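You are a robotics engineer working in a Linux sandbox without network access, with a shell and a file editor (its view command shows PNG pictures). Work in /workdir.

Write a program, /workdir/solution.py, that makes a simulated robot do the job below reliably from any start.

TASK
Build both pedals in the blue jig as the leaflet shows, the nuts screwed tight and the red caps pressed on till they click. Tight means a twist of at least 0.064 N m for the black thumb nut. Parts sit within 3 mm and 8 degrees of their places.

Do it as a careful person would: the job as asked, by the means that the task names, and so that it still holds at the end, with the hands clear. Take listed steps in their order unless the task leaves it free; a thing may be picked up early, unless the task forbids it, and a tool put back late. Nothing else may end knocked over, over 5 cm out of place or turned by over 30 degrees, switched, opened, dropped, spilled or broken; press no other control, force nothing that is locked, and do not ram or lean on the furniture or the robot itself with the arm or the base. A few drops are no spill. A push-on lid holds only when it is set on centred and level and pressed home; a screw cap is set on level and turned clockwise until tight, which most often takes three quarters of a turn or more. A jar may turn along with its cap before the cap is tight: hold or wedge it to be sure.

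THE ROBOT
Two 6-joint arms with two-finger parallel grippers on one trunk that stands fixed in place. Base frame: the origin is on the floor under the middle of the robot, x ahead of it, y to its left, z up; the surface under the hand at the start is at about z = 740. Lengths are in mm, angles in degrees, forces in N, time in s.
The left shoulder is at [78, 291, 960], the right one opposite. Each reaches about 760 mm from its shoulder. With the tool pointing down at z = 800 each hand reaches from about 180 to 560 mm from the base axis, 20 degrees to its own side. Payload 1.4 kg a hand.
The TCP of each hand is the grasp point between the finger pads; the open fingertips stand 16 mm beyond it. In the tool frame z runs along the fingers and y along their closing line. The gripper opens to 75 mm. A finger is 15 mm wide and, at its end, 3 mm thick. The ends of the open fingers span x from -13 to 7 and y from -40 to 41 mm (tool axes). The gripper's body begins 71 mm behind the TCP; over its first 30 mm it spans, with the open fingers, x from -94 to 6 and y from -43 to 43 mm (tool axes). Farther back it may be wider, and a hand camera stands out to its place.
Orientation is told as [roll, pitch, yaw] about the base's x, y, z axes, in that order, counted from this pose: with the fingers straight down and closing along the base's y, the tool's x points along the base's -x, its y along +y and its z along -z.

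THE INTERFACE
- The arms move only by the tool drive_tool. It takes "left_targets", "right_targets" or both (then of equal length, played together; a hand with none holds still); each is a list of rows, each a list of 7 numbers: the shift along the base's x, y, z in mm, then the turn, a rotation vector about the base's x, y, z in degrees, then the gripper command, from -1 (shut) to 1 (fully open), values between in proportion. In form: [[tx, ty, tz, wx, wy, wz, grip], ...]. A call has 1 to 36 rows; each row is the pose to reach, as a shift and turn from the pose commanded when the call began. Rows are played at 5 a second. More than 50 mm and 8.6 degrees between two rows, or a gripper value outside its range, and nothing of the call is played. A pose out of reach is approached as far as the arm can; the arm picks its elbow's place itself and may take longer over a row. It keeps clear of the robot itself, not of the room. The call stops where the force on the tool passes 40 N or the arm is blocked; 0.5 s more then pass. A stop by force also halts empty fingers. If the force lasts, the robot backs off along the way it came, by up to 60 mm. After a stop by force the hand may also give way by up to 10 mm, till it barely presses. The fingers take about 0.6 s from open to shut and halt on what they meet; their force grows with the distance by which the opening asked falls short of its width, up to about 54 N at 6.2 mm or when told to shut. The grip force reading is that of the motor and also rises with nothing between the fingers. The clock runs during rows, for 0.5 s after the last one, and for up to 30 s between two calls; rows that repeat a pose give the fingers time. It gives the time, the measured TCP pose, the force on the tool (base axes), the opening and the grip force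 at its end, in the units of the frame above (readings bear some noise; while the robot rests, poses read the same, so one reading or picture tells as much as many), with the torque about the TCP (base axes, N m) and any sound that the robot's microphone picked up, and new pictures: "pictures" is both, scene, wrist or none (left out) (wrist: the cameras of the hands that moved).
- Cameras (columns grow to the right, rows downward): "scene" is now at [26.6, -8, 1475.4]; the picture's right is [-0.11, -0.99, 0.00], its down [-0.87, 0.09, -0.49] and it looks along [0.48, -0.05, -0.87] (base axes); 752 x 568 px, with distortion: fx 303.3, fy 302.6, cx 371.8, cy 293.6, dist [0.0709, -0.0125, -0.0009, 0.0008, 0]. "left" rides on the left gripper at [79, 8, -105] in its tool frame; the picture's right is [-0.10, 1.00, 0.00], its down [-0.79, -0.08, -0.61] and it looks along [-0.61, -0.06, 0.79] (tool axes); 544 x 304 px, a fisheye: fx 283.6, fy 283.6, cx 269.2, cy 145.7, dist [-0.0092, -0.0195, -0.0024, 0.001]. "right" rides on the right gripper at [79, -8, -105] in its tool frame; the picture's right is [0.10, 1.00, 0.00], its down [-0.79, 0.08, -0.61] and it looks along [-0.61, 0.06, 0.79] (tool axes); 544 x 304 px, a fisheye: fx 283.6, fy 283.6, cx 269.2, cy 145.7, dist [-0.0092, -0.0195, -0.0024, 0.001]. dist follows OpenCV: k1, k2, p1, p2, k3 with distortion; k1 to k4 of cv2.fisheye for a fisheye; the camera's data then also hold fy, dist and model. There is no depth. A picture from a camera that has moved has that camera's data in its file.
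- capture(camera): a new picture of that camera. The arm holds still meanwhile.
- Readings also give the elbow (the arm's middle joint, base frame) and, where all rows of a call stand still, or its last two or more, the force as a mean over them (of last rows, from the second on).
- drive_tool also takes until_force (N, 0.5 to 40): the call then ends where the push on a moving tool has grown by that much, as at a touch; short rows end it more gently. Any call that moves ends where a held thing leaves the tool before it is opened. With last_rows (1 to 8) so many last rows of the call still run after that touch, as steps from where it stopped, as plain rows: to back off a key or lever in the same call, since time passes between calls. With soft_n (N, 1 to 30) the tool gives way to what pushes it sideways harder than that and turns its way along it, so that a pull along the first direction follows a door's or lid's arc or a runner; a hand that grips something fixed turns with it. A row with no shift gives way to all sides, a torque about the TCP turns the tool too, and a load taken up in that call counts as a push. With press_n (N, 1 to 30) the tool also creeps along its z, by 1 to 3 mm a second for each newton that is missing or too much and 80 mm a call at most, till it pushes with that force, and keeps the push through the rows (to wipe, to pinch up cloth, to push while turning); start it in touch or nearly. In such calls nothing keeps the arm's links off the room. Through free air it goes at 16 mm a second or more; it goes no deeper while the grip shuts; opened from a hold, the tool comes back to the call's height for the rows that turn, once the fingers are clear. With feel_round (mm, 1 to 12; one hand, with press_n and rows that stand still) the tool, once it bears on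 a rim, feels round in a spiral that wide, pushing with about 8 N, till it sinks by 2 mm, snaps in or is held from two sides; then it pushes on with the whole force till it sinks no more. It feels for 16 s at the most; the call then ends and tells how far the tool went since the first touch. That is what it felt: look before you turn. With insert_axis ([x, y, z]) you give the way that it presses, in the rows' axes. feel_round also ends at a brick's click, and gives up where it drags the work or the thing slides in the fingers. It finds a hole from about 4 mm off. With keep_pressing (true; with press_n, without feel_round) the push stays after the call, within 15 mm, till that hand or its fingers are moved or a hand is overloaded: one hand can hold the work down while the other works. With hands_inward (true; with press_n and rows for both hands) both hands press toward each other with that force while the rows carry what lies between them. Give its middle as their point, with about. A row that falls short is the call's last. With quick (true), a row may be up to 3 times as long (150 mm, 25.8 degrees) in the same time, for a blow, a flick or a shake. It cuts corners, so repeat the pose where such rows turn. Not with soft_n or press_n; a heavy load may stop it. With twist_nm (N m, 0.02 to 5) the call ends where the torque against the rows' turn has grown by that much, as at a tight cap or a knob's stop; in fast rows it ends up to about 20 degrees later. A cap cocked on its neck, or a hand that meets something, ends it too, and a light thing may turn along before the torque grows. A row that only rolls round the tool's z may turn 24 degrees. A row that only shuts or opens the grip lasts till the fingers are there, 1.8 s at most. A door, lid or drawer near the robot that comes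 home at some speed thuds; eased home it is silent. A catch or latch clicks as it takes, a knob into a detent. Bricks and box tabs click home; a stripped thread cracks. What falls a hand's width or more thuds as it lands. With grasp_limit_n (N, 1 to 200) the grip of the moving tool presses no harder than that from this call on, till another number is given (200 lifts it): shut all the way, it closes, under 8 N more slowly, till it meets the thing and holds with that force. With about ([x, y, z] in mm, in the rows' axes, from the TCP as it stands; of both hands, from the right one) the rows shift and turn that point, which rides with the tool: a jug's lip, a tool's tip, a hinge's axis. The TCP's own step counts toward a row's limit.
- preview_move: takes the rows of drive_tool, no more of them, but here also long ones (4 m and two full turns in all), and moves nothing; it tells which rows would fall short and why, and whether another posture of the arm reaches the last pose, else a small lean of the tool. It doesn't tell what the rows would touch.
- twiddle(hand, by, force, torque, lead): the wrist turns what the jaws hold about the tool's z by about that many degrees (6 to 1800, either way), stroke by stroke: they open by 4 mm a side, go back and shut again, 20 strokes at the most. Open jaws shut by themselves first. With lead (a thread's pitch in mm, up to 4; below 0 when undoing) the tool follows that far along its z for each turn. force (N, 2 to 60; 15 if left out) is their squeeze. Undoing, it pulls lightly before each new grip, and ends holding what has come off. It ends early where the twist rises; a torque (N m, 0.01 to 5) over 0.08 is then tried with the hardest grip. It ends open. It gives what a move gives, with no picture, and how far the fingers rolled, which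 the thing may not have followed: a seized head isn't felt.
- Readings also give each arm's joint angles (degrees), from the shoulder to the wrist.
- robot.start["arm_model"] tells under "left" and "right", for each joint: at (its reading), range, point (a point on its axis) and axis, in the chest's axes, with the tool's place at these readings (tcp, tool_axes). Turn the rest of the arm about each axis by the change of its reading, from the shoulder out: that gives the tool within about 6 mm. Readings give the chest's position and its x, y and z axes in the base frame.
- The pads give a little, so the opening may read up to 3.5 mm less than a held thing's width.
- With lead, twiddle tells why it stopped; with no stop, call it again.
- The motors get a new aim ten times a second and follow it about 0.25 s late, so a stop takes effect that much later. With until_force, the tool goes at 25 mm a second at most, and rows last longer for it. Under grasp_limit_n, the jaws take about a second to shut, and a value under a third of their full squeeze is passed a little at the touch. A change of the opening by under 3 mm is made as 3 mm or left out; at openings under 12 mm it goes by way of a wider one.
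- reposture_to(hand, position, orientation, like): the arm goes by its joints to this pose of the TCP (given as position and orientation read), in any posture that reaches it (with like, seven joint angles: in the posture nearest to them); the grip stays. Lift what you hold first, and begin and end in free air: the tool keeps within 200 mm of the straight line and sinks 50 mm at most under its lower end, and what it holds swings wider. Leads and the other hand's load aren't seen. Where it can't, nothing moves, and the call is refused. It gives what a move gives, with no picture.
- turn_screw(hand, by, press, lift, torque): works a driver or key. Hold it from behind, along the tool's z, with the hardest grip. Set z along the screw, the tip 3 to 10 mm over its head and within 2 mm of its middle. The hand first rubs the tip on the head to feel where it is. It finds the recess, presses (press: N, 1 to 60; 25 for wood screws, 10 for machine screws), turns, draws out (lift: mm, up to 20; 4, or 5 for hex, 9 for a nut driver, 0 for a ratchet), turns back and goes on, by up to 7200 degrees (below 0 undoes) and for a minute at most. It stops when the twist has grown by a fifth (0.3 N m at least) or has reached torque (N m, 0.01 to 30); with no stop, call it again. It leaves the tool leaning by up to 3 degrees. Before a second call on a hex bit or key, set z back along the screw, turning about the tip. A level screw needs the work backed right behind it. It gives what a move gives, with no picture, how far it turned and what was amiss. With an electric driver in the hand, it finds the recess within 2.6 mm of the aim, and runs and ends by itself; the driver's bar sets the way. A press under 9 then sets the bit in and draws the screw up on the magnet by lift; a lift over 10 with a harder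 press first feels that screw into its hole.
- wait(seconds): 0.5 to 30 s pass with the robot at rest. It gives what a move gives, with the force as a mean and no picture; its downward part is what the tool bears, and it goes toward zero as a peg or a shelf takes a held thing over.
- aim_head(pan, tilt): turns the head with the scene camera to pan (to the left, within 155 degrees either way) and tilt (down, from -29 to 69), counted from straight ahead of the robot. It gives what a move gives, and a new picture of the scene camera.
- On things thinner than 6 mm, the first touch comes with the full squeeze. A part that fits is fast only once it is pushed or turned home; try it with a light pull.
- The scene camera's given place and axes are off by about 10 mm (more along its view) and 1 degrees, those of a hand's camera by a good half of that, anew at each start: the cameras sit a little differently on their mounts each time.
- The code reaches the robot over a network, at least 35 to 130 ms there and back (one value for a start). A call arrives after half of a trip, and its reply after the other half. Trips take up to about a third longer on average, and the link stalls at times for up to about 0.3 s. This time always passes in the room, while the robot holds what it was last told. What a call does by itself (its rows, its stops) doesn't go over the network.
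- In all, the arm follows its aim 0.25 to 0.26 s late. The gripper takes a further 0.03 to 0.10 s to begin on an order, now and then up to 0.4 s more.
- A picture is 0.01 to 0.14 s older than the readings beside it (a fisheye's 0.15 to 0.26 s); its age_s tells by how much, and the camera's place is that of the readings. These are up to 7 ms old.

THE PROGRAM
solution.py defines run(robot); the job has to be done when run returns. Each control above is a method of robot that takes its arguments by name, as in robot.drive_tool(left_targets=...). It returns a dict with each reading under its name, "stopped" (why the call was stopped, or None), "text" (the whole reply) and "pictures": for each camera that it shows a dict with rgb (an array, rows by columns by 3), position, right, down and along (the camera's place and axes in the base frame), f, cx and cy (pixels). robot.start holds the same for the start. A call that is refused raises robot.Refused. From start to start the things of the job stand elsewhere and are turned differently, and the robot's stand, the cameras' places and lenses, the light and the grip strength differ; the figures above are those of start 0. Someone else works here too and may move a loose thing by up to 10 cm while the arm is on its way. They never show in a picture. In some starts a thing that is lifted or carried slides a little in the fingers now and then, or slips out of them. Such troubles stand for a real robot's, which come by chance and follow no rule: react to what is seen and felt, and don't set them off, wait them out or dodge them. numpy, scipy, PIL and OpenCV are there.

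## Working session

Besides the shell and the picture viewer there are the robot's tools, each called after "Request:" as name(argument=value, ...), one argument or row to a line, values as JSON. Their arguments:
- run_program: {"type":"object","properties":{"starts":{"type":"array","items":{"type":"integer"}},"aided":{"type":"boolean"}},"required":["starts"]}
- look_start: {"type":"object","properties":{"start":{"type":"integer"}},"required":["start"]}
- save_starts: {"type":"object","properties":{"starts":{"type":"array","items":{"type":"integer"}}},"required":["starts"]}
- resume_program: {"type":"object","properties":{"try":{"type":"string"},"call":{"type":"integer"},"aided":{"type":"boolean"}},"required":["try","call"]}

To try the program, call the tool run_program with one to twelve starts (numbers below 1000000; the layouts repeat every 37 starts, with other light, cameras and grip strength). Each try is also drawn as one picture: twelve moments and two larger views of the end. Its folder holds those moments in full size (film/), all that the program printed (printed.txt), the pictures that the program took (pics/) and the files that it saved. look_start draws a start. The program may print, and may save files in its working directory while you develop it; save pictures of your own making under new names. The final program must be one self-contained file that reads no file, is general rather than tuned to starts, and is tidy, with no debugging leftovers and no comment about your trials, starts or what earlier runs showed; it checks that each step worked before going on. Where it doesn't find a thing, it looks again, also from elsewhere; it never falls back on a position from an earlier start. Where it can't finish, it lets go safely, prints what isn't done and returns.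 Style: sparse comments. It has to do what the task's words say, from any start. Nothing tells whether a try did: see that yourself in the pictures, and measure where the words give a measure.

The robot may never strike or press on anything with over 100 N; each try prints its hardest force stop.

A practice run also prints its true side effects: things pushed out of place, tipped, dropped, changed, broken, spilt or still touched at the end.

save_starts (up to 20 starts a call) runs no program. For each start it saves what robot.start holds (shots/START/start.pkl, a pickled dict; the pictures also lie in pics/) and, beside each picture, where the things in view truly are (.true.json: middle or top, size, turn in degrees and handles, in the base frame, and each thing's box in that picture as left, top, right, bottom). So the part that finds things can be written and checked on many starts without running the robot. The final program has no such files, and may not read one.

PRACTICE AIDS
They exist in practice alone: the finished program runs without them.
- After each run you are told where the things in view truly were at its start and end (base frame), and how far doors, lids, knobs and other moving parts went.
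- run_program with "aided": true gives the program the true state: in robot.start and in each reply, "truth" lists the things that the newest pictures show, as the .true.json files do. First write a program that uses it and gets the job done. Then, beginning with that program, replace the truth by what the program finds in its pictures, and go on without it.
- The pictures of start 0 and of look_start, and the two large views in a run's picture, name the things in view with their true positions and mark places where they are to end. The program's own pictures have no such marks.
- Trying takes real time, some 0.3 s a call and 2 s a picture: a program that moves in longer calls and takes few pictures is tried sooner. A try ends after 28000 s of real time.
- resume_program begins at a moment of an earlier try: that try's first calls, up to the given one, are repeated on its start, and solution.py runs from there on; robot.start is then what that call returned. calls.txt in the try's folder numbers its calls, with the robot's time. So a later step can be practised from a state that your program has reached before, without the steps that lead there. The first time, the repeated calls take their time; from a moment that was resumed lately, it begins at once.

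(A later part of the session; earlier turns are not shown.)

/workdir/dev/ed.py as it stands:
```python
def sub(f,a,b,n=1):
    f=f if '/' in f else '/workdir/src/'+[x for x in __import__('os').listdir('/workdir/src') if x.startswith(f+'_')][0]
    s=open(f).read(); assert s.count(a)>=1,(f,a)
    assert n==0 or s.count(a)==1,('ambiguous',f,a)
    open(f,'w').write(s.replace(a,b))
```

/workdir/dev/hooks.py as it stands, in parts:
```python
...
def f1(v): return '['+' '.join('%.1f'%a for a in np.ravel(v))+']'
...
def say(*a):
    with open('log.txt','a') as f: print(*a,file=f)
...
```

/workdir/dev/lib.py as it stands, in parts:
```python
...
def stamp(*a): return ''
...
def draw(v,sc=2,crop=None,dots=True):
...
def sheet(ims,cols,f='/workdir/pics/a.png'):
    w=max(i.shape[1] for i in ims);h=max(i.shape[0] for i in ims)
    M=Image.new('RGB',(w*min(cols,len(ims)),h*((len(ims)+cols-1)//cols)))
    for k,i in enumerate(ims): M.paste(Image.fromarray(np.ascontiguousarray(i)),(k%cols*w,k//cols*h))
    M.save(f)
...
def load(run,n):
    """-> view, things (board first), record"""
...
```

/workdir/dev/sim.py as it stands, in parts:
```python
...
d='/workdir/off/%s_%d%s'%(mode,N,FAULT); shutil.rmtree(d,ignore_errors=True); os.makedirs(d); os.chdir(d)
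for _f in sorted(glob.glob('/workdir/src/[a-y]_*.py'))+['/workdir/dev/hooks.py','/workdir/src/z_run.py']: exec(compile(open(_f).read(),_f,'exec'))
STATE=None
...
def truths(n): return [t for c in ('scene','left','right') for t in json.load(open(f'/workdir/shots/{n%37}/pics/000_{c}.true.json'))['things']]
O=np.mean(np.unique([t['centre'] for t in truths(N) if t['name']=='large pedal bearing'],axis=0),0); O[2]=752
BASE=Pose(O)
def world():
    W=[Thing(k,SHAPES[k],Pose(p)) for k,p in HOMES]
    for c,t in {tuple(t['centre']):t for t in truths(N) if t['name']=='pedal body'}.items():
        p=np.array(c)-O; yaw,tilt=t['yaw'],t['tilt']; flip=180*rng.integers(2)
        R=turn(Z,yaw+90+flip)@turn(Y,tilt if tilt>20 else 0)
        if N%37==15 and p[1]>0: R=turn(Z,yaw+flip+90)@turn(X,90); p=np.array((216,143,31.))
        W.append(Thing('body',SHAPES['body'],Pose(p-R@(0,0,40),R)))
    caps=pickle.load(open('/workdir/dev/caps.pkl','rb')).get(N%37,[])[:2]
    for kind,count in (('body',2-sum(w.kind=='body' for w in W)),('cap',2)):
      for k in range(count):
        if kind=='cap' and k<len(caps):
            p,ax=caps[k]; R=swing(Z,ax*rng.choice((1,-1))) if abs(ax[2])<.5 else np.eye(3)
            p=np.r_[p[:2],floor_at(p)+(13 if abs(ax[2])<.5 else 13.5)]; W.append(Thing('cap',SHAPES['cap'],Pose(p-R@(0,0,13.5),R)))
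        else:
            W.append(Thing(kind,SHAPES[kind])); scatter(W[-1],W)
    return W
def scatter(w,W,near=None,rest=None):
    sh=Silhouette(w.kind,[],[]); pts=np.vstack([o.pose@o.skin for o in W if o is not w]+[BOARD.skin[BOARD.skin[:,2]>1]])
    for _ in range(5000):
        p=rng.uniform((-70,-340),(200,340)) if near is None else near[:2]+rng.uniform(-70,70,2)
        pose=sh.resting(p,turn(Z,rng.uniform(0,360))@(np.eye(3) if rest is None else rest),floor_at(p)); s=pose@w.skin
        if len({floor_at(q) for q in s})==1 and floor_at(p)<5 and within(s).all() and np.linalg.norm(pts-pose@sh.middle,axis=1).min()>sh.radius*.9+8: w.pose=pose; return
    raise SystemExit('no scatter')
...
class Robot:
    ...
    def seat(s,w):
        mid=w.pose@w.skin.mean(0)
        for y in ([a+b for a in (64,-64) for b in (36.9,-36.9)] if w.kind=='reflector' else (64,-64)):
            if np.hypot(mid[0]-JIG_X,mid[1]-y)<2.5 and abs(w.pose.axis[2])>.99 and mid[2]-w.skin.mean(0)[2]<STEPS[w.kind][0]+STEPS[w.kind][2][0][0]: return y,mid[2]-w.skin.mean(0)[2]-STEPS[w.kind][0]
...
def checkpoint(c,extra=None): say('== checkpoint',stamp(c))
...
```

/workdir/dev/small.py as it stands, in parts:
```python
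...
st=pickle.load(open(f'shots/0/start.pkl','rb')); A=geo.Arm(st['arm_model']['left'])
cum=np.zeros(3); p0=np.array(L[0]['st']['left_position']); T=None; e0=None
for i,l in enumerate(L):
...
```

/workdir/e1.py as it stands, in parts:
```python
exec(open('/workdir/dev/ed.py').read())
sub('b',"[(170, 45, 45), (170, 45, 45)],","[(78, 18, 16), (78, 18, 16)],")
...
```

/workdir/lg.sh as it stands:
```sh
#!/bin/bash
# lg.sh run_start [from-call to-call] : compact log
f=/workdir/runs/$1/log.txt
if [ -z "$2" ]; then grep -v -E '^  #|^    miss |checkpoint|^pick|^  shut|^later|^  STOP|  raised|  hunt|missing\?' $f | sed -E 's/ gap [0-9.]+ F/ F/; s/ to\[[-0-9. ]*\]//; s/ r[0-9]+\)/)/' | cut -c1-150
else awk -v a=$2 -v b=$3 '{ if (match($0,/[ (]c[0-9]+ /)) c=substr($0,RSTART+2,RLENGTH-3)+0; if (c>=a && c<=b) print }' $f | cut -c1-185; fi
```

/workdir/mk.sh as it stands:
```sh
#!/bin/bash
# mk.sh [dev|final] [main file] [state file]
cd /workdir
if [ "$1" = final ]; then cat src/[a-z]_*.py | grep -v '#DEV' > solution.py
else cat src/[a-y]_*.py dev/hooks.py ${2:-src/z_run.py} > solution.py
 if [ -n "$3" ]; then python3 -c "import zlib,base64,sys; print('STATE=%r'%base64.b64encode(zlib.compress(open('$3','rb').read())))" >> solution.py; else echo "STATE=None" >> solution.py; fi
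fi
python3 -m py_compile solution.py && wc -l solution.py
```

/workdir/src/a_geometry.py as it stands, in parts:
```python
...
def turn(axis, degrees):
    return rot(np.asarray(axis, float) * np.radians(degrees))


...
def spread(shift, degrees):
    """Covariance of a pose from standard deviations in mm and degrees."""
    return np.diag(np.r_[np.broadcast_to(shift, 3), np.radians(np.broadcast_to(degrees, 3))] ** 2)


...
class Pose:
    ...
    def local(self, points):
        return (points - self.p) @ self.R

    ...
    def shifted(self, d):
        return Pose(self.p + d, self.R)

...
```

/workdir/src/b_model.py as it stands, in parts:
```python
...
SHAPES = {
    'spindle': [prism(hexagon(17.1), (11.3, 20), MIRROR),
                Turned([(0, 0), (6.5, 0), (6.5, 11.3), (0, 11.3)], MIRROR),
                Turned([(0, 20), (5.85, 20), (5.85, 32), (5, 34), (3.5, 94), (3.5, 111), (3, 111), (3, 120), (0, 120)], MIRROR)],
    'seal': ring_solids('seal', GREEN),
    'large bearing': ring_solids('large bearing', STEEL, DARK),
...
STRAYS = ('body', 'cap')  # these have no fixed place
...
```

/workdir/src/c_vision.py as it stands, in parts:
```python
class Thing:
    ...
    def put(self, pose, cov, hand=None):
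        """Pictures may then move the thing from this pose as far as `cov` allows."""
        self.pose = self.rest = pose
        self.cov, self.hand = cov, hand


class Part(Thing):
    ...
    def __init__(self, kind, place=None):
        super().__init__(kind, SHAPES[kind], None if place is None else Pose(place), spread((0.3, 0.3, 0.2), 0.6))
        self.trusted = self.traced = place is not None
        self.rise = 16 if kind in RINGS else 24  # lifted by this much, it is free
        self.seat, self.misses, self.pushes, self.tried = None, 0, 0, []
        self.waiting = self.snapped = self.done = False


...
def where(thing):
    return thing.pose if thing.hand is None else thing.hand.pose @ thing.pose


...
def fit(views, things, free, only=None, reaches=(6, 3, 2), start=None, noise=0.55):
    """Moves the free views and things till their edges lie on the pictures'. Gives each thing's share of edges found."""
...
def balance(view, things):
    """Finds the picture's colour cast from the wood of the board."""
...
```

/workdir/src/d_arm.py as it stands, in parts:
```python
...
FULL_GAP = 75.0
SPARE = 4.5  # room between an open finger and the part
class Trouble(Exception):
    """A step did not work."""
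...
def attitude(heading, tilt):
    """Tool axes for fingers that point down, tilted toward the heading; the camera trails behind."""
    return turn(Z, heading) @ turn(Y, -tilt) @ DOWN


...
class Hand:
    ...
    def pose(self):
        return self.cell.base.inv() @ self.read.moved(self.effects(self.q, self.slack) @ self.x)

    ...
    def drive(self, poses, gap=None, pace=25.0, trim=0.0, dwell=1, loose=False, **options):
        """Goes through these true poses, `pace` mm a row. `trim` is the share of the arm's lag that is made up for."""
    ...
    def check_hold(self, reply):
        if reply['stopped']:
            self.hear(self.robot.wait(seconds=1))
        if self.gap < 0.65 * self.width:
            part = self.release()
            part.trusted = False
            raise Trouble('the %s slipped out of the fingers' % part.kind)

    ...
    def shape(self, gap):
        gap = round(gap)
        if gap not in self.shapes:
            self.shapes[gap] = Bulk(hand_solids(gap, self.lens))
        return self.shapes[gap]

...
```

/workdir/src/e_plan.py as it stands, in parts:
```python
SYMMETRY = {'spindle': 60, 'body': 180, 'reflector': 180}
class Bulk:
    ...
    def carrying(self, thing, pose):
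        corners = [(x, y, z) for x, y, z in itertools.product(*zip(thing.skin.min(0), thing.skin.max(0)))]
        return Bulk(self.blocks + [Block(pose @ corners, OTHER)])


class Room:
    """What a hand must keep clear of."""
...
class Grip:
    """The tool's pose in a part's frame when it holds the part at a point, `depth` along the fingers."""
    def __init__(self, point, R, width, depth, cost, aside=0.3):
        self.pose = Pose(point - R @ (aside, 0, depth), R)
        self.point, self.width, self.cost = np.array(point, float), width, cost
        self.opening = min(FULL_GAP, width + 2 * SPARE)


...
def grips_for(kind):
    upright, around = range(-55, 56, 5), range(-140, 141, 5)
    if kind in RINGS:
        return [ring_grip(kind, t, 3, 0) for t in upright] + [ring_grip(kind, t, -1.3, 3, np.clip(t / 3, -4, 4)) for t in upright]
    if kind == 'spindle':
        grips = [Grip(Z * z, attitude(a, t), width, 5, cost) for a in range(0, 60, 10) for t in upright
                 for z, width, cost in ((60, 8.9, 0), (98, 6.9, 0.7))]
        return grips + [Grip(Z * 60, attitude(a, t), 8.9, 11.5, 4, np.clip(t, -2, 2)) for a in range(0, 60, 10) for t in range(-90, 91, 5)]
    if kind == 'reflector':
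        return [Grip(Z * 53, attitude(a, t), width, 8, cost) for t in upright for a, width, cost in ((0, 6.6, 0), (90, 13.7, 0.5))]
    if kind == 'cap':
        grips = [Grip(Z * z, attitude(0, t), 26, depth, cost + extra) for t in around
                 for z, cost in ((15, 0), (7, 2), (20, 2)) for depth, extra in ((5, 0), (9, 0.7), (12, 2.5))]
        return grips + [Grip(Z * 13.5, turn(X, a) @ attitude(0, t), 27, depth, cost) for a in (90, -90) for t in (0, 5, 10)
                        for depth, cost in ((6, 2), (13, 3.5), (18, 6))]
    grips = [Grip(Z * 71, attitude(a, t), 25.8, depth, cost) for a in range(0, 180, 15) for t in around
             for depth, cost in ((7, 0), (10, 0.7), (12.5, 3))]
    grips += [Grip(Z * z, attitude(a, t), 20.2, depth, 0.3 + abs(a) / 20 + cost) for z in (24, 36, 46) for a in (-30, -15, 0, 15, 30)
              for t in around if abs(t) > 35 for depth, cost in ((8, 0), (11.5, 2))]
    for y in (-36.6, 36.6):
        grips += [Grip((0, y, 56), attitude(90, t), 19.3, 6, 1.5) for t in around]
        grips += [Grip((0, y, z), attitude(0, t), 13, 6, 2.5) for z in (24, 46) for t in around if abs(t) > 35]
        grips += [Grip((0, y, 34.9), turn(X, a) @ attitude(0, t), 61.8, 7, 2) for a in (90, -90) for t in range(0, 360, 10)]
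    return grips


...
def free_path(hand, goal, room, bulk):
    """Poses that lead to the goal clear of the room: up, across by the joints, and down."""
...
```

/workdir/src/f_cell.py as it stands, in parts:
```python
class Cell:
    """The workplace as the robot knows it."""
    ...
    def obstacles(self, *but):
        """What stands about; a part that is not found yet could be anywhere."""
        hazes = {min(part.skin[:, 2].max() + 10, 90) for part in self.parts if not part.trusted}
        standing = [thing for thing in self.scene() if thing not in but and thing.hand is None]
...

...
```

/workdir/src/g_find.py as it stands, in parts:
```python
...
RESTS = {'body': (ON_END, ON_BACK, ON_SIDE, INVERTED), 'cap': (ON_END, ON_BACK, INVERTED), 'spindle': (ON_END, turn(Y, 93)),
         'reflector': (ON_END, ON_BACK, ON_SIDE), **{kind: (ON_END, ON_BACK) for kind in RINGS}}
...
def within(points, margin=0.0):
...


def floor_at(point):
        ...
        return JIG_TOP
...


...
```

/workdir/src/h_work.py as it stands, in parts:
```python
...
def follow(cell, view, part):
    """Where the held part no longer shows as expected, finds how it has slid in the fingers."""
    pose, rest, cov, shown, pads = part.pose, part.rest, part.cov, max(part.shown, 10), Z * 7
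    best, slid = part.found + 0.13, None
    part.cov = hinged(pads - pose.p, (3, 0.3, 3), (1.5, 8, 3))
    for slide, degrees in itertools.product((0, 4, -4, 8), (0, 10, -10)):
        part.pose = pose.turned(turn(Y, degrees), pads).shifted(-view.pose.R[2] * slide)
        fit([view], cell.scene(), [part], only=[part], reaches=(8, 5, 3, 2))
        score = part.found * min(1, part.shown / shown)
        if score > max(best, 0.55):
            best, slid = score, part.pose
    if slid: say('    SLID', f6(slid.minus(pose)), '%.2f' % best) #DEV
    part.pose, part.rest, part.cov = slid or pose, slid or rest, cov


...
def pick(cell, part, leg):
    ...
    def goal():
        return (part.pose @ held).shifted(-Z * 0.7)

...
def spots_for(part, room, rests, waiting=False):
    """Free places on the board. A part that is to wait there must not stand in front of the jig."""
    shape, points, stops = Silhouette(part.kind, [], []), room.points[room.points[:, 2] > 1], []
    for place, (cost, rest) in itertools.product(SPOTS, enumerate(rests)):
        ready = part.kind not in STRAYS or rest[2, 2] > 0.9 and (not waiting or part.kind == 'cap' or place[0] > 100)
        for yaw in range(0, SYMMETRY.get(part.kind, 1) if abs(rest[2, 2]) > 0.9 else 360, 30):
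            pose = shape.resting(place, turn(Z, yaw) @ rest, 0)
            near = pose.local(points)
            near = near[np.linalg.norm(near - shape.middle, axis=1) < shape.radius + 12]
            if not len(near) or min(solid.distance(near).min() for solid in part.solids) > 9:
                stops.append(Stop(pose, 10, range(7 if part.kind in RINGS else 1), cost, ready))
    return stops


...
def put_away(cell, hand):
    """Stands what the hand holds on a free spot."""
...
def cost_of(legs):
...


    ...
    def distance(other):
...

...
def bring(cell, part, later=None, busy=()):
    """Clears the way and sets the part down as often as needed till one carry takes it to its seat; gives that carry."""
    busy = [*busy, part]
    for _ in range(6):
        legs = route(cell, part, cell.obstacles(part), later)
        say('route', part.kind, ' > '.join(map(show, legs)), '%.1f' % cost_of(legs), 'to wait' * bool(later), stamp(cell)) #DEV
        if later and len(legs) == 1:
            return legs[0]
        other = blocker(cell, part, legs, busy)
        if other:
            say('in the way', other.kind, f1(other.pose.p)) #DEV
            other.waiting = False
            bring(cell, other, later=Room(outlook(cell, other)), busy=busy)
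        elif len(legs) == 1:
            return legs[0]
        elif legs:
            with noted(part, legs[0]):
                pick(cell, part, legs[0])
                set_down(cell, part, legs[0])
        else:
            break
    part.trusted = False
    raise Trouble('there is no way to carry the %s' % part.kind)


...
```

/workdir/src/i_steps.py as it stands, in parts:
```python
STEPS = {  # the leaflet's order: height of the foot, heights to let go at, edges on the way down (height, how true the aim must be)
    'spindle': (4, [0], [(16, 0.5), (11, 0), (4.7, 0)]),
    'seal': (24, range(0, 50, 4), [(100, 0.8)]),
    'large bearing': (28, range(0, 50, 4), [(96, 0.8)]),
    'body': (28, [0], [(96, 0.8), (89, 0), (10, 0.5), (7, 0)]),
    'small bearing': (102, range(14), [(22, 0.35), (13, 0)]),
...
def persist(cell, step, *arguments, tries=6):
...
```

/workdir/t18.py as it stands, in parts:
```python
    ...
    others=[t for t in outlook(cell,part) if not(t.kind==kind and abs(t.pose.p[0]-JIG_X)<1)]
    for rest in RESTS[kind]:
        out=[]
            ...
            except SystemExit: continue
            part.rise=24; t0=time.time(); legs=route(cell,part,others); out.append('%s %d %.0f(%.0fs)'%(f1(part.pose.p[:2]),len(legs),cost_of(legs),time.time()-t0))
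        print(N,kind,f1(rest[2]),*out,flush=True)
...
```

```bash
cd /workdir && export OMP_NUM_THREADS=1 && ./lg.sh 019_start1 895 914 | tail -n 22; ./lg.sh 020_start19 185 204 | tail -n 25; python3 - <<'E'
exec(open('/workdir/dev/lib.py').read())
ims=[]
for n in (18,19,20,21):
    v,T,r=load('021_start60',n); balance(v,T); fit([v],T,[v],reaches=(2,)); ims.append(draw(v,1.6,(120,0,420,304),dots=False))
sheet(ims,4)
E
```

```text
  #359 c895 r 669 0.74 e[-0.5 0.2 -0.9][0.5 -0.0 -0.4]
  inspect body [49.4 -0.9 10.0] -> [47.9 -1.5 0.3] [0.0 -0.0 1.0] merit 0.44 (0.59 0.29 0.16) lead 0.36
  #360 c897 r 767 0.71 e[0.2 -0.6 0.3][0.2 0.0 -0.1]
  inspect body [48.1 -1.7 37.9] -> [48.2 -1.7 0.2] [0.0 -0.0 1.0] merit 0.41 (0.60 0.05 0.12) lead 0.17
  #361 c900 l 623 0.80 e[-1.1 -1.1 -0.2][-0.1 -0.1 0.0]
  inspect body [48.2 -1.8 37.9] -> [48.2 -1.8 0.2] [0.0 -0.0 1.0] merit 0.41 (0.61 -0.02 0.10) lead 0.17
route body r(-29,35)(60,35) g[0.0 71.0] d0 to[149.8 -64.0] 1.8  (c900 t1616 r6002)
pick body [48.2 -1.8 0.2] r(-29,35)(60,35) g[0.0 71.0] d0 to[149.8 -64.0] (c900 t1616 r6002)
  #362 c903 r 1098 0.88 e[-0.1 0.3 0.6][-0.1 0.1 0.3] | body 220 0.66 d[0.6 -0.1 -0.4][-0.1 -0.2 0.2]
  #363 c905 r 1138 0.86 e[0.8 -2.0 0.2][-0.1 0.2 -0.3] | body 315 0.51 d[0.0 -0.1 0.3][-0.2 -0.1 -0.1]
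    miss -0.1 -1.8 1.1 [-0.0 -0.1 -0.1] gap 34.4 F[2.1 0.9 0.0] lag[0.4 0.5 1.3]
  #364 c907 r 1139 0.85 e[0.2 -0.4 0.1][-0.0 0.1 -0.0] | body 312 0.50 d[-0.1 0.3 0.1][0.1 0.1 0.0]
    miss 1.4 0.0 1.7 [0.1 -0.4 -0.1] gap 34.4 F[-2.2 -2.6 0.5] lag[1.2 1.2 1.6]
  shut gap 25.8 F[0.9 1.5 0.8] lag[-0.4 1.0 0.6]
  #365 c910 r 1106 0.85 e[0.3 -0.3 0.0][-0.1 0.0 -0.1] | body 300 0.55 d[0.5 0.4 -0.3][-0.2 -0.1 0.5]
  TEXT c911 heard: thud
  TEXT c911 stopped in row 13 (right hand): the held thing left the tool; the commanded pose is now the measured one
  STOP stopped in row 13 (right hand): the held thing left the tool; the commanded pose is now the measured one
  raised: the body slipped out of the fingers
TROUBLE the body slipped out of the fingers (c913 t1647 r6072)
  raised: a step failed 6 times
END ['bush', 'bush', 'small bearing', 'small bearing', 'nut', 'nut', 'reflector', 'reflector', 'reflector', 'reflector', 'body', 'cap', 'cap'] (c914 t1650 r6078)
TRIAL body lean no [-0.6 0.5] 17.3 [22.0 22.2 21.2] t10 gap 25.3 F[0.3 -1.2 9.8] lag[-4.5 -0.1 4.1] (c188 t428 r1378)
TRIAL body spiral no [-0.7 -0.1] 17.1 [21.1 21.2 21.3] t10 gap 25.3 F[0.6 0.0 8.1] lag[-4.4 -1.3 4.3] (c193 t442 r1467)
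       []
TRIAL body feel2 no [-0.7 0.2] 13.5 [15.3] t18 gap 24.4 F[1.4 -1.0 7.8] lag[0.0 0.0 0.0] (c197 t466 r1592)
  TEXT c199 left hand out of reach, approached as far as the arm can: row 8 (row 8: joint 4 at its end (1 is at the shoulder); short by 5.0 mm and 2.0 degrees)
  #41 c200 l 1298 0.49 e[4.8 -2.6 -7.9][-0.6 -1.3 -0.1] | body 392 0.04 d[44.4 4.1 -11.6][-2.2 30.1 1.5] | spindle 39 0.21 d[-0.0 -0.0 -0.0][0.2 -0.0 0.0]
  TEXT c201 stopped in row 8 (left hand): the held thing left the tool; the commanded pose is now the measured one
  STOP stopped in row 8 (left hand): the held thing left the tool; the commanded pose is now the measured one
  raised: the body slipped out of the fingers
TROUBLE the body slipped out of the fingers (c203 t478 r1643)
```

View /workdir/pics/a.png

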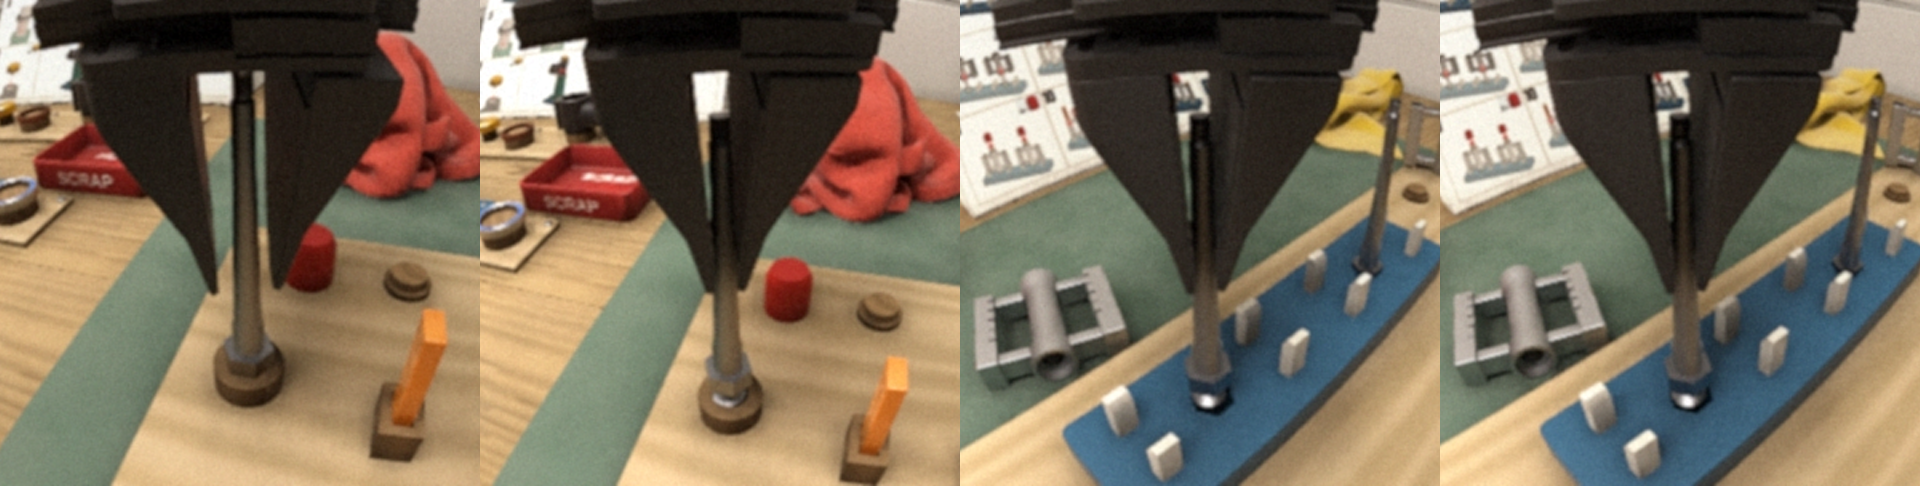

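```bash
cd /workdir && export OMP_NUM_THREADS=1 && python3 - <<'E'
exec(open('/workdir/dev/ed.py').read())
sub('e',"""        return [Grip(Z * 53, attitude(a, t), width, 8, cost) for t in upright for a, width, cost in ((0, 6.6, 0), (90, 13.7, 0.5))]""",
"""        grips = [Grip(Z * 53, attitude(a, t), width, 8, cost) for t in upright for a, width, cost in ((0, 6.6, 0), (90, 13.7, 0.5))]
        return grips + [Grip(Z * 51 - turn(Z, a) @ X * 3.3 * np.sign(t), attitude(a, t), width, depth, 3) for t in range(-90, 91, 5)
                        for a, width, depth in ((0, 6.6, 8), (90, 13.7, 12 if abs(t) < 70 else 10)) if abs(t) > 30]""")
sub('e',"""        self.opening = min(FULL_GAP, width + 2 * SPARE)""","""        self.opening = min(FULL_GAP, width + 2 * SPARE)
        self.sink = 2.2 if cost >= 3 else 0.7  # a shallow grip is taken with the fingertips on the ground""")
sub('h',"return (part.pose @ held).shifted(-Z * 0.7)","return (part.pose @ held).shifted(-Z * grip.sink)")
sub('h',"itertools.product((0, 4, -4, 8), (0, 10, -10))","itertools.product((0, 4, -4, 8, 13), (0, 10, -10))")
sub('h',"""        for yaw in range(0, SYMMETRY.get(part.kind, 1) if abs(rest[2, 2]) > 0.9 else 360, 30):""","""        cost += 10 * sum(np.linalg.norm(place - other[:2]) < 70 for other in part.shunned)
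        for yaw in range(0, SYMMETRY.get(part.kind, 1) if abs(rest[2, 2]) > 0.9 else 360, 30):""")
sub('h',"""            other.waiting = False
""","""            other.waiting = False
            other.shunned.append(other.pose.p)
""")
sub('c',"self.seat, self.misses, self.pushes, self.tried = None, 0, 0, []","self.seat, self.misses, self.pushes, self.tried, self.shunned = None, 0, 0, [], []")
s=open('/workdir/dev/sim.py').read()
s=s.replace("if len({floor_at(q) for q in s})==1 and floor_at(p)<5 and within(s).all() and np.linalg.norm(pts-pose@sh.middle,axis=1).min()>sh.radius*.9+8: w.pose=pose; return","if len({floor_at(q) for q in s})==1 and floor_at(p)<5 and within(s).all() and min(so.distance(pose.local(pts[np.linalg.norm(pts-pose.p,axis=1)<200])).min(initial=99) for so in w.solids)>(8 if w.kind in STRAYS else 2): w.pose=pose; return")
s=s.replace(".get(N%37,[])[:2]",".get(N%37,[])[:2]; caps=[c for c in caps if c[0][0]<310]")
open('/workdir/dev/sim.py','w').write(s)
E
(timeout 500 python3 dev/sim.py stub 19 spindle,reflector t18.py > /tmp/a.txt 2>&1;timeout 500 python3 dev/sim.py stub 13 spindle,reflector t18.py >> /tmp/a.txt 2>&1 ) & timeout 500 python3 dev/sim.py stub 25 > /tmp/b.txt 2>&1; wait; cat /tmp/a.txt /tmp/b.txt;  grep -E '^route|TROUBLE|in the way|^later' off/stub_25/log.txt | cut -c1-220 | head -n 50
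```

```text
19 spindle [0.0 0.0 1.0] [136.9 303.3] 1 0(0s) [193.5 191.3] 1 1(0s) [146.4 182.4] 1 0(0s) [121.4 178.0] 1 0(0s) [90.1 111.0] 1 0(0s)
19 spindle [-1.0 0.0 -0.1] [152.6 268.6] 2 51(7s) [157.4 140.9] 2 29(7s) [19.3 209.7] 2 28(7s) [168.4 192.1] 2 29(8s) [18.2 143.5] 0 inf(1s)
19 reflector [0.0 0.0 1.0] [50.1 186.3] 1 2(0s) [88.7 84.6] 1 2(0s) [131.6 189.2] 1 2(0s) [158.6 191.2] 1 2(0s) [81.7 14.6] 1 2(0s)
19 reflector [-1.0 0.0 0.0] [64.3 20.1] 2 12(1s) [115.8 49.3] 2 12(1s) [210.3 72.1] 0 inf(2s) [40.4 73.4] 2 12(1s) [72.5 5.7] 2 12(1s)
19 reflector [0.0 1.0 0.0] [125.3 195.2] 2 13(2s) [169.4 193.2] 2 18(3s) [63.6 206.8] 2 12(2s) [77.8 79.3] 2 12(2s) [62.0 16.8] 2 12(2s)
13 spindle [0.0 0.0 1.0] [127.7 169.5] 1 0(0s) [103.3 241.5] 1 0(0s) [38.1 289.4] 1 0(0s) [105.5 96.4] 1 0(0s) [98.8 123.7] 1 0(0s)
13 spindle [-1.0 0.0 -0.1] [67.5 281.0] 0 inf(7s) [41.3 242.5] 0 inf(1s) [138.1 231.6] 3 39(13s) [138.0 243.6] 3 39(11s) [60.4 253.2] 3 37(8s)
13 reflector [0.0 0.0 1.0] [102.3 68.2] 1 3(1s) [71.8 133.5] 1 1(0s) [90.0 19.4] 1 1(0s) [96.7 123.5] 1 1(0s) [37.1 86.3] 1 1(0s)
13 reflector [-1.0 0.0 0.0] [94.7 133.9] 2 11(1s) [67.4 183.5] 2 17(6s) [77.2 111.0] 1 10(1s) [108.3 146.3] 2 11(1s) [154.7 162.2] 2 11(1s)
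13 reflector [0.0 1.0 0.0] [178.5 186.8] 2 21(10s) [108.2 44.1] 2 11(2s) [68.3 145.3] 2 15(2s) [101.8 27.8] 0 inf(4s) [110.0 133.8] 2 11(2s)
Both pedals are built.
stub 25  placed 20 of 20 sim t 1337 cpu 76 looks 210 {'WORLD coll': 110, 'set down': 5}
later body [238.0 183.0 -9.0] 3.8 (c26 t63 r3)
later body [230.2 -170.5 1.0] 25.3 (c26 t63 r5)
later cap [256.2 -46.8 1.0] inf (c26 t63 r10)
route cap r(-12,45)(-90,-45) g[0.0 15.0] d0 to[45.0 -250.0] > r(45,35)(30,35) g[0.0 15.0] d3 to[149.8 -64.0] 19.2 to wait (c26 t63 r14)
route cap r(45,35)(30,35) g[0.0 15.0] d3 to[149.8 -64.0] 2.4 to wait (c48 t107 r24)
later cap [237.6 91.0 1.0] inf (c48 t107 r30)
route cap l(6,49)(-90,10) g[0.0 13.5] d0 to[68.5 70.0] > l(0,50)(90,-40) g[0.0 15.0] d0 to[45.0 250.0] > l(15,35)(0,35) g[0.0 15.0] d3 to[149.8 64.0] 20.4 to wait (c48 t107 r36)
route cap l(0,50)(90,-40) g[0.0 15.0] d0 to[45.0 250.0] > l(15,35)(0,35) g[0.0 15.0] d3 to[149.8 64.0] 9.5 to wait (c68 t142 r38)
route cap l(15,35)(0,35) g[0.0 15.0] d3 to[149.8 64.0] 1.9 to wait (c87 t176 r40)
route spindle r(10,35)(10,35) g[0.0 60.0] d0 to[149.8 -64.0] 1.8  (c87 t176 r40)
route spindle l(30,30)(-30,30) g[0.0 60.0] d0 to[149.8 64.0] 1.1  (c104 t205 r41)
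route seal l(45,35)(-30,35) g[0.0 2.0] d8 to[149.8 64.0] 3.8  (c121 t237 r42)
route seal r(45,35)(30,35) g[0.0 2.0] d8 to[149.8 -64.0] 3.9  (c146 t280 r45)
route large bearing r(45,35)(30,35) g[0.0 3.5] d8 to[149.8 -64.0] 2.7  (c172 t328 r46)
route large bearing l(45,30)(-15,30) g[0.0 3.5] d8 to[149.8 64.0] 2.1  (c187 t354 r47)
route body l(16,45)(-45,45) g[0.0 71.0] d0 to[149.8 64.0] 3.8  (c203 t385 r48)
route body r(5,45)(60,45) g[0.0 36.0] d0 to[30.0 -34.6] > l(-120,50)(-150,-40) g[-36.6 24.0] d0 to[55.0 -70.0] > r(75,40)(45,40) g[0.0 71.0] d0 to[149.8 -64.0] 25.3  (c224 t416 r51)
route body l(-120,50)(-150,-40) g[-36.6 24.0] d0 to[55.0 -70.0] > r(75,40)(45,40) g[0.0 71.0] d0 to[149.8 -64.0] 14.5  (c244 t455 r55)
route body r(75,40)(45,40) g[0.0 71.0] d0 to[149.8 -64.0] 3.7  (c265 t498 r57)
route small bearing r(15,35)(15,35) g[0.0 3.0] d13 to[149.8 -64.0] 3.2  (c287 t534 r59)
route small bearing l(15,30)(-15,30) g[0.0 3.0] d13 to[149.8 64.0] 2.4  (c312 t571 r61)
route bush l(0,30)(-30,30) g[0.0 4.0] d6 to[149.8 64.0] 2.5  (c338 t612 r62)
route bush r(15,35)(30,35) g[0.0 4.0] d6 to[149.8 -64.0] 3.0  (c363 t648 r64)
route nut r(15,35)(30,35) g[0.0 5.5] d3 to[149.8 -64.0] 2.5  (c389 t689 r65)
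route nut l(15,30)(-30,30) g[0.0 5.5] d3 to[149.8 64.0] 2.0  (c514 t924 r69)
route cap l(0,35)(0,35) g[0.0 15.0] d3 to[149.8 64.0] 1.9  (c630 t1151 r73)
route cap r(0,35)(30,35) g[0.0 15.0] d3 to[149.8 -64.0] 2.4  (c658 t1190 r74)
route reflector r(0,35)(0,35) g[0.0 53.0] d10 to[149.8 -100.9] 2.9  (c687 t1233 r76)
route reflector r(0,45)(0,45) g[0.0 53.0] d10 to[149.8 -27.1] 4.6  (c702 t1255 r76)
route reflector l(0,40)(0,40) g[0.0 53.0] d10 to[149.8 27.1] 3.6  (c717 t1278 r77)
route reflector l(0,30)(0,30) g[0.0 53.0] d10 to[149.8 100.9] 2.1  (c734 t1309 r77)
```

```bash
cd /workdir && export OMP_NUM_THREADS=1 && python3 - <<'E'
exec(open('/workdir/dev/ed.py').read())
sub('e',"8.9, 11.5, 4, np.clip(t, -2, 2))","8.9, 11.5, 4, np.clip(-t, -2, 2))")
s=open('/workdir/t18.py').read()
s=s.replace("for rest in RESTS[kind]:","for rest in RESTS[kind][1:]:").replace("out.append('%s %d %.0f(%.0fs)'%(f1(part.pose.p[:2]),len(legs),cost_of(legs),time.time()-t0))","print(f1(part.pose.p),f1(part.pose.axis),' > '.join(map(show,legs)),'%.0f (%.0fs)'%(cost_of(legs),time.time()-t0))")
open('/workdir/t18.py','w').write(s)
E
(timeout 500 python3 dev/sim.py stub 19 spindle,spindle t18.py > /tmp/a.txt 2>&1 & timeout 500 python3 dev/sim.py stub 13 spindle,spindle t18.py > /tmp/b.txt 2>&1; wait) ; cat /tmp/a.txt /tmp/b.txt
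```

```text
[38.7 266.3 9.6] [0.1 -1.0 -0.1] l(94,3)(-90,3) g[0.0 60.0] d0 to[45.0 190.1] > l(90,-38)(0,55) g[0.0 60.0] d0 to[149.8 64.0] 19 (6s)
[86.0 260.3 9.6] [0.6 -0.8 -0.1] l(-54,-3)(89,-3) g[0.0 60.0] d0 to[45.0 190.1] > l(90,-38)(0,55) g[0.0 60.0] d0 to[149.8 64.0] 21 (3s)
[137.6 203.0 9.6] [-1.0 0.0 -0.1]  inf (3s)
[39.1 176.0 9.6] [0.5 -0.9 -0.1] l(-62,-3)(90,-3) g[0.0 60.0] d0 to[45.0 190.1] > l(90,-38)(0,55) g[0.0 60.0] d0 to[149.8 64.0] 19 (5s)
[88.8 -20.1 9.6] [0.2 1.0 -0.1] l(-101,13)(-90,13) g[0.0 60.0] d0 to[45.0 190.1] > l(90,-38)(0,55) g[0.0 60.0] d0 to[149.8 64.0] 20 (8s)
19 spindle [-1.0 0.0 -0.1]
[82.8 91.4 9.6] [-0.5 0.9 -0.1] l(-62,38)(90,-55) g[0.0 60.0] d0 to[45.0 190.0] > l(30,20)(0,20) g[0.0 60.0] d0 to[149.8 64.0] 12 (1s)
[131.4 212.1 9.6] [-0.4 -0.9 -0.1]  inf (6s)
[108.3 122.7 9.6] [-0.1 -1.0 -0.1] r(82,43)(150,-50) g[0.0 60.0] d0 to[55.0 -125.0] > l(-50,25)(-20,25) g[0.0 60.0] d0 to[149.8 64.0] 14 (1s)
[134.5 169.3 9.6] [0.3 1.0 -0.1] l(72,-3)(90,-3) g[0.0 60.0] d0 to[45.0 190.1] > l(90,-38)(0,55) g[0.0 60.0] d0 to[149.8 64.0] 19 (5s)
[52.1 98.0 9.6] [0.7 0.7 -0.1]  inf (1s)
19 spindle [-1.0 0.0 -0.1]
[77.0 201.5 9.6] [0.8 -0.5 -0.1] l(-32,-3)(-120,-3) g[0.0 60.0] d0 to[80.0 51.9] > r(60,48)(-60,-45) g[0.0 60.0] d0 to[149.8 64.0] 21 (5s)
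[144.5 255.4 9.6] [-1.0 -0.2 -0.1] l(10,38)(70,-55) g[0.0 60.0] d0 to[149.8 64.0] 19 (6s)
[200.5 180.3 9.6] [-1.0 0.2 -0.1] l(-14,38)(90,-55) g[0.0 60.0] d0 to[45.0 250.0] > l(30,10)(0,10) g[0.0 60.0] d0 to[149.8 64.0] 12 (3s)
[182.0 170.7 9.6] [0.2 -1.0 -0.1]  inf (2s)
[172.5 270.4 9.6] [-0.4 -0.9 -0.1] l(67,43)(60,-50) g[0.0 60.0] d0 to[149.8 64.0] 10 (5s)
13 spindle [-1.0 0.0 -0.1]
[157.7 197.5 9.6] [-0.7 0.7 -0.1] l(-45,48)(-120,-45) g[0.0 60.0] d0 to[149.8 64.0] 10 (2s)
[40.9 244.2 9.6] [1.0 -0.1 -0.1]  inf (1s)
[138.1 231.6 9.6] [-0.3 -1.0 -0.1] l(76,38)(-130,-55) g[0.0 60.0] d0 to[149.8 64.0] 18 (9s)
[138.0 243.6 9.6] [-1.0 0.1 -0.1] l(-8,43)(60,-50) g[0.0 60.0] d0 to[149.8 64.0] 12 (2s)
[60.4 253.2 9.6] [1.0 -0.1 -0.1] l(-8,-3)(-120,-3) g[0.0 60.0] d0 to[80.0 51.9] > r(60,48)(-60,-45) g[0.0 60.0] d0 to[149.8 64.0] 21 (4s)
13 spindle [-1.0 0.0 -0.1]
```

```bash
cd /workdir && export OMP_NUM_THREADS=1 && python3 - <<'E'
exec(open('/workdir/dev/ed.py').read())
sub('e',"""        return grips + [Grip(Z * 60, attitude(a, t), 8.9, 11.5, 4, np.clip(-t, -2, 2)) for a in range(0, 60, 10) for t in range(-90, 91, 5)]""",
"""        return grips + [Grip(Z * z, attitude(a, t), width, 11.5, 4 + abs(z - 55) / 15, -2 * np.sign(t)) for a in range(0, 60, 10)
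                        for t in slanted for z, width in ((40, 9.7), (60, 8.9), (82, 7.6))]""")
sub('e',"""attitude(a, t), width, depth, 3) for t in range(-90, 91, 5)
                        for a, width, depth in ((0, 6.6, 8), (90, 13.7, 12 if abs(t) < 70 else 10)) if abs(t) > 30]""","""attitude(a, t), width, depth, 3) for t in slanted
                        for a, width, depth in ((0, 6.6, 8), (90, 13.7, 12 if abs(t) < 70 else 10))]""")
sub('e',"""    upright, around = range(-55, 56, 5), range(-140, 141, 5)
""","""    upright, around = range(-55, 56, 5), range(-140, 141, 5)
    slanted = [t for t in around if 30 < abs(t) < 95]  # for a long part that lies flat
""")
E
cat > dev/x7.py <<'E'
exec_src=None
_rng=np.random.default_rng(5)
DROP=[None]
_move=Cell.move
def _dropping(self,hand,goal,gap=None):
    part=hand.load
    if part is not None and DROP[0] is part:
        DROP[0]=None
        path=free_path(hand,goal,Room(self.obstacles()),hand.shape(hand.gap).carrying(part,part.pose))
        k=int(_rng.uniform(0,1)*(len(path)-1)+.5)
        if k: hand.drive(path[:k],pace=30)
        say('STAGED DROP',part.kind,f1(where(part).p),'k %d/%d'%(k,len(path)),stamp(self))
        hand.load=None; hand.drive([],min(75,hand.width+30),dwell=1); hand.drive([hand.pose.shifted(Z*(0))],dwell=2); hand.load=part
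        hand.load=None; part.solids=SHAPES[part.kind]; part.put(where(part),spread(1.5,3)); part.trusted=False
        raise Trouble('the %s slipped out of the fingers'%part.kind)
    return _move(self,hand,goal,gap)
Cell.move=_dropping
def tighten(cell,nut): pass
NAMES={'spindle':'pedal spindle','seal':'green shaft seal','large bearing':'large pedal bearing','body':'pedal body','small bearing':'small pedal bearing','bush':'brass bush','nut':'black thumb nut','reflector':'amber reflector','cap':'red dust cap'}
def build(cell):
    global _rng
    _rng=np.random.default_rng(int(abs(cell.robot.start['left_position'][0]*10)))
    persist(cell, allot)
    checkpoint(cell)
    dead=[]
    for k, kind in enumerate(STEPS):
        if kind=='cap': continue
        parts = sorted([part for part in cell.parts if part.kind == kind], key=lambda part: part.seat.home.p[1], reverse=k % 2 == 1)
        if kind=='reflector': parts=parts[::3]
        for part in parts:
            if part.done or any(part.seat.pedal is d for d in dead): continue
            early=kind in('spindle','seal','large bearing','body')
            DROP[0]=part if kind!='body' and (not early or part.seat.home.p[1]>0 or dead) else None
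            try: persist(cell, install, part, tries=4); say('RESULT ok',kind,stamp(cell))
            except Trouble:
                say('RESULT FAILED',kind,stamp(cell))
                for hand in cell.hands:
                    if hand.load is not None:
                        with contextlib.suppress(Trouble): put_away(cell,hand)
                if kind not in('nut','reflector'): dead.append(part.seat.pedal)
                cell.parts[:]=[p for p in cell.parts if p.trusted]
            DROP[0]=None
            checkpoint(cell)
            if cell.robot.time>1650: return
E
python3 - <<'E'
z=open('/workdir/src/z_run.py').read()
open('/workdir/dev/x7m.py','w').write(z+'\n'+open('/workdir/dev/x7.py').read())
s=open('/workdir/dev/sim.py').read()
s=s.replace("'/workdir/src/z_run.py']","os.environ.get('MAIN','/workdir/src/z_run.py')]")
open('/workdir/dev/sim.py','w').write(s)
E
(MAIN=/workdir/dev/x7m.py timeout 560 python3 dev/sim.py stub 13 x > /tmp/a.txt 2>&1 & timeout 560 python3 dev/sim.py render 20 > /tmp/b.txt 2>&1; wait) ; tail /tmp/a.txt /tmp/b.txt; grep -E 'RESULT|STAGED|^route|TROUBLE|let go' off/stub_13x/log.txt | cut -c1-200; tail -n 5 off/render_20/log.txt
```

```text
==> /tmp/a.txt <==
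Trying again: the small bearing slipped out of the fingers
Trying again: the small bearing slipped out of the fingers
Trying again: the bush slipped out of the fingers
Trying again: the bush slipped out of the fingers
Trying again: the nut slipped out of the fingers
Trying again: the nut slipped out of the fingers
Trying again: the reflector slipped out of the fingers
Trying again: the reflector slipped out of the fingers
Not fitted: reflector, reflector, cap, cap
stub 13 x placed 13 of 20 sim t 925 cpu 449 looks 165 {'TROUBLE': 13, 'WORLD coll': 227, 'set down': 1, 'in the way': 1}

==> /tmp/b.txt <==
Both pedals are built.
render 20  placed 20 of 20 sim t 997 cpu 144 looks 151 {}
route spindle r(0,10)(0,10) g[0.0 60.0] d0 to[149.8 -64.0] 0.0  (c26 t65 r3)
RESULT ok spindle (c43 t94 r3)
route spindle l(0,10)(0,10) g[0.0 60.0] d0 to[149.8 64.0] 0.0  (c43 t94 r3)
STAGED DROP spindle [132.6 220.2 62.4] k 5/13 (c52 t111 r4)
    WORLD let go spindle [132.8 219.9 0.0] drop 62.4
TROUBLE the spindle slipped out of the fingers (c54 t113 r4)
route spindle l(20,10)(20,10) g[0.0 60.0] d0 to[149.8 64.0] 0.0  (c58 t120 r4)
RESULT ok spindle (c75 t146 r4)
route seal l(-120,-15)(-120,-15) g[0.0 2.0] d4 to[149.8 64.0] 2.5  (c75 t146 r9)
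STAGED DROP seal [0.0 155.0 131.0] k 2/9 (c83 t162 r10)
    WORLD let go seal [0.0 155.1 0.0] drop 131.0
TROUBLE the seal slipped out of the fingers (c85 t164 r10)
route seal l(-120,-15)(-135,-15) g[0.0 2.0] d0 to[149.8 64.0] 7.3  (c89 t173 r25)
TROUBLE no free way for the left hand (c89 t173 r77)
route seal l(-120,-15)(-135,-15) g[0.0 2.0] d0 to[149.8 64.0] 9.3  (c89 t173 r104)
TROUBLE no free way for the left hand (c89 t173 r195)
route seal l(-45,30)(15,30) g[0.0 2.0] d8 to[149.8 64.0] 9.7  (c89 t173 r227)
RESULT ok seal (c115 t221 r307)
route seal r(45,-15)(-60,-15) g[0.0 2.0] d4 to[149.8 -64.0] 2.6  (c115 t221 r314)
RESULT ok seal (c142 t273 r315)
route large bearing r(45,15)(15,15) g[0.0 3.5] d16 to[149.8 -64.0] 1.2  (c142 t273 r319)
RESULT ok large bearing (c157 t298 r320)
route large bearing l(45,10)(-30,10) g[0.0 3.5] d20 to[149.8 64.0] 1.1  (c157 t298 r323)
STAGED DROP large bearing [25.0 36.3 48.0] k 2/13 (c166 t315 r324)
    WORLD let go large bearing [25.3 36.5 0.0] drop 48.0
TROUBLE the large bearing slipped out of the fingers (c168 t317 r324)
route large bearing l(-15,-15)(75,-15) g[0.0 3.5] d4 to[149.8 64.0] 5.2  (c172 t324 r334)
RESULT ok large bearing (c187 t351 r335)
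route body l(-43,15)(-45,15) g[0.0 71.0] d0 to[149.8 64.0] 0.2  (c187 t351 r336)
RESULT ok body (c208 t386 r337)
route body r(30,20)(45,20) g[0.0 71.0] d0 to[149.8 -64.0] 0.2  (c208 t386 r337)
RESULT ok body (c230 t421 r337)
route small bearing r(60,15)(45,15) g[0.0 3.0] d12 to[149.8 -64.0] 0.9  (c230 t421 r341)
STAGED DROP small bearing [60.9 -169.3 93.1] k 2/10 (c238 t433 r342)
    WORLD let go small bearing [60.3 -169.5 0.0] drop 93.0
TROUBLE the small bearing slipped out of the fingers (c240 t435 r342)
route small bearing l(0,25)(-75,25) g[0.0 3.0] d8 to[149.8 -64.0] 5.4  (c244 t441 r357)
RESULT ok small bearing (c271 t489 r358)
route small bearing l(60,15)(-45,15) g[0.0 3.0] d12 to[149.8 64.0] 0.9  (c271 t489 r362)
STAGED DROP small bearing [66.7 163.2 107.2] k 3/11 (c279 t503 r363)
    WORLD let go small bearing [66.1 163.5 0.0] drop 107.2
TROUBLE the small bearing slipped out of the fingers (c281 t505 r363)
route small bearing l(0,-5)(-120,-5) g[0.0 3.0] d7 to[149.8 64.0] 5.9  (c285 t512 r379)
RESULT ok small bearing (c311 t553 r380)
route bush l(-120,10)(-45,10) g[0.0 4.0] d6 to[149.8 64.0] 1.0  (c311 t553 r384)
STAGED DROP bush [0.0 100.0 26.0] k 0/8 (c318 t562 r384)
    WORLD let go bush [0.0 100.0 0.0] drop 26.0
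TROUBLE the bush slipped out of the fingers (c320 t564 r384)
route bush l(-135,-10)(75,-10) g[0.0 4.0] d1 to[149.8 64.0] 5.6  (c324 t573 r394)
RESULT ok bush (c351 t619 r394)
route bush r(60,15)(45,15) g[0.0 4.0] d6 to[149.8 -64.0] 1.0  (c351 t619 r397)
STAGED DROP bush [60.0 -64.2 117.0] k 2/8 (c360 t634 r397)
    WORLD let go bush [59.5 -64.8 0.0] drop 117.0
TROUBLE the bush slipped out of the fingers (c362 t636 r397)
route bush  inf  (c366 t644 r432)
route cap l(-75,10)(-120,10) g[0.0 15.0] d0 to[55.0 70.0] > r(60,15)(30,15) g[0.0 15.0] d3 to[149.8 -64.0] 3.0 to wait (c366 t644 r433)
    WORLD let go cap [55.0 70.0 0.0] drop 0.0
route cap r(60,15)(30,15) g[0.0 15.0] d3 to[149.8 -64.0] 0.0 to wait (c386 t679 r434)
route bush l(-105,20)(-30,20) g[0.0 4.0] d2 to[149.8 -64.0] 4.6  (c386 t679 r440)
RESULT ok bush (c411 t715 r440)
route nut r(75,15)(15,15) g[0.0 5.5] d3 to[149.8 -64.0] 0.4  (c411 t715 r441)
STAGED DROP nut [0.0 -265.0 56.0] k 1/15 (c420 t731 r441)
    WORLD let go nut [0.0 -265.0 0.0] drop 56.0
TROUBLE the nut slipped out of the fingers (c422 t733 r441)
route nut r(-45,-5)(135,-5) g[0.0 5.5] d3 to[149.8 -64.0] 5.0  (c426 t739 r443)
RESULT ok nut (c443 t764 r443)
route nut l(45,10)(-15,10) g[0.0 5.5] d3 to[149.8 64.0] 0.4  (c443 t764 r444)
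STAGED DROP nut [104.1 204.3 135.5] k 4/11 (c452 t780 r444)
    WORLD let go nut [102.9 204.5 0.0] drop 135.4
TROUBLE the nut slipped out of the fingers (c454 t782 r444)
route nut l(-45,30)(-45,30) g[0.0 5.5] d3 to[149.8 64.0] 5.5  (c459 t799 r447)
RESULT ok nut (c476 t827 r447)
route reflector r(0,15)(0,15) g[0.0 53.0] d10 to[149.8 -100.9] 0.6  (c476 t827 r447)
STAGED DROP reflector [149.8 -100.9 140.0] k 7/9 (c485 t846 r448)
    WORLD let go reflector [149.8 -100.9 20.0] drop 120.0
TROUBLE the reflector slipped out of the fingers (c487 t848 r448)
RESULT ok reflector (c489 t852 r448)
route reflector l(0,15)(0,15) g[0.0 53.0] d10 to[149.8 100.9] 0.6  (c489 t852 r448)
STAGED DROP reflector [146.8 125.3 116.3] k 6/9 (c498 t867 r448)
    WORLD let go reflector [146.8 125.3 0.0] drop 116.3
TROUBLE the reflector slipped out of the fingers (c500 t869 r448)
route reflector l(90,0)(-90,0) g[0.0 53.0] d12 to[149.8 100.9] 2.7  (c510 t889 r449)
RESULT ok reflector (c526 t921 r450)
  lowered [-0.0 0.1 8.5] gap 6.0 F[0.0 0.0 0.0] lag[0.0 0.0 0.0]
  #150 c534 l 983 0.97 e[0.1 -0.0 0.1][0.0 0.0 0.0]
  in seat reflector [0.2 -0.1 -0.4] 0.93 24 True
== checkpoint (c535 t991 r146)
END [] (c537 t997 r146)
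```

```bash
cd /workdir && export OMP_NUM_THREADS=1 && ./mk.sh dev dev/x7m.py && cp -r src bak/src_r022 && nohup nice -n 19 bash -c 'for a in 2 3 15 33 11 8 9 22 26 30 31 32 24 14 16 17 6 7 10 23 19 34 35 36 29 0 4 5 12 13 18 21 27 28 1 20; do timeout 900 python3 dev/sim.py stub $a 2>&1 | tail -n 6 | grep -v "^Both"; done' > /tmp/all.txt 2>&1 &
sleep 3
```

```text
2309 solution.py
```

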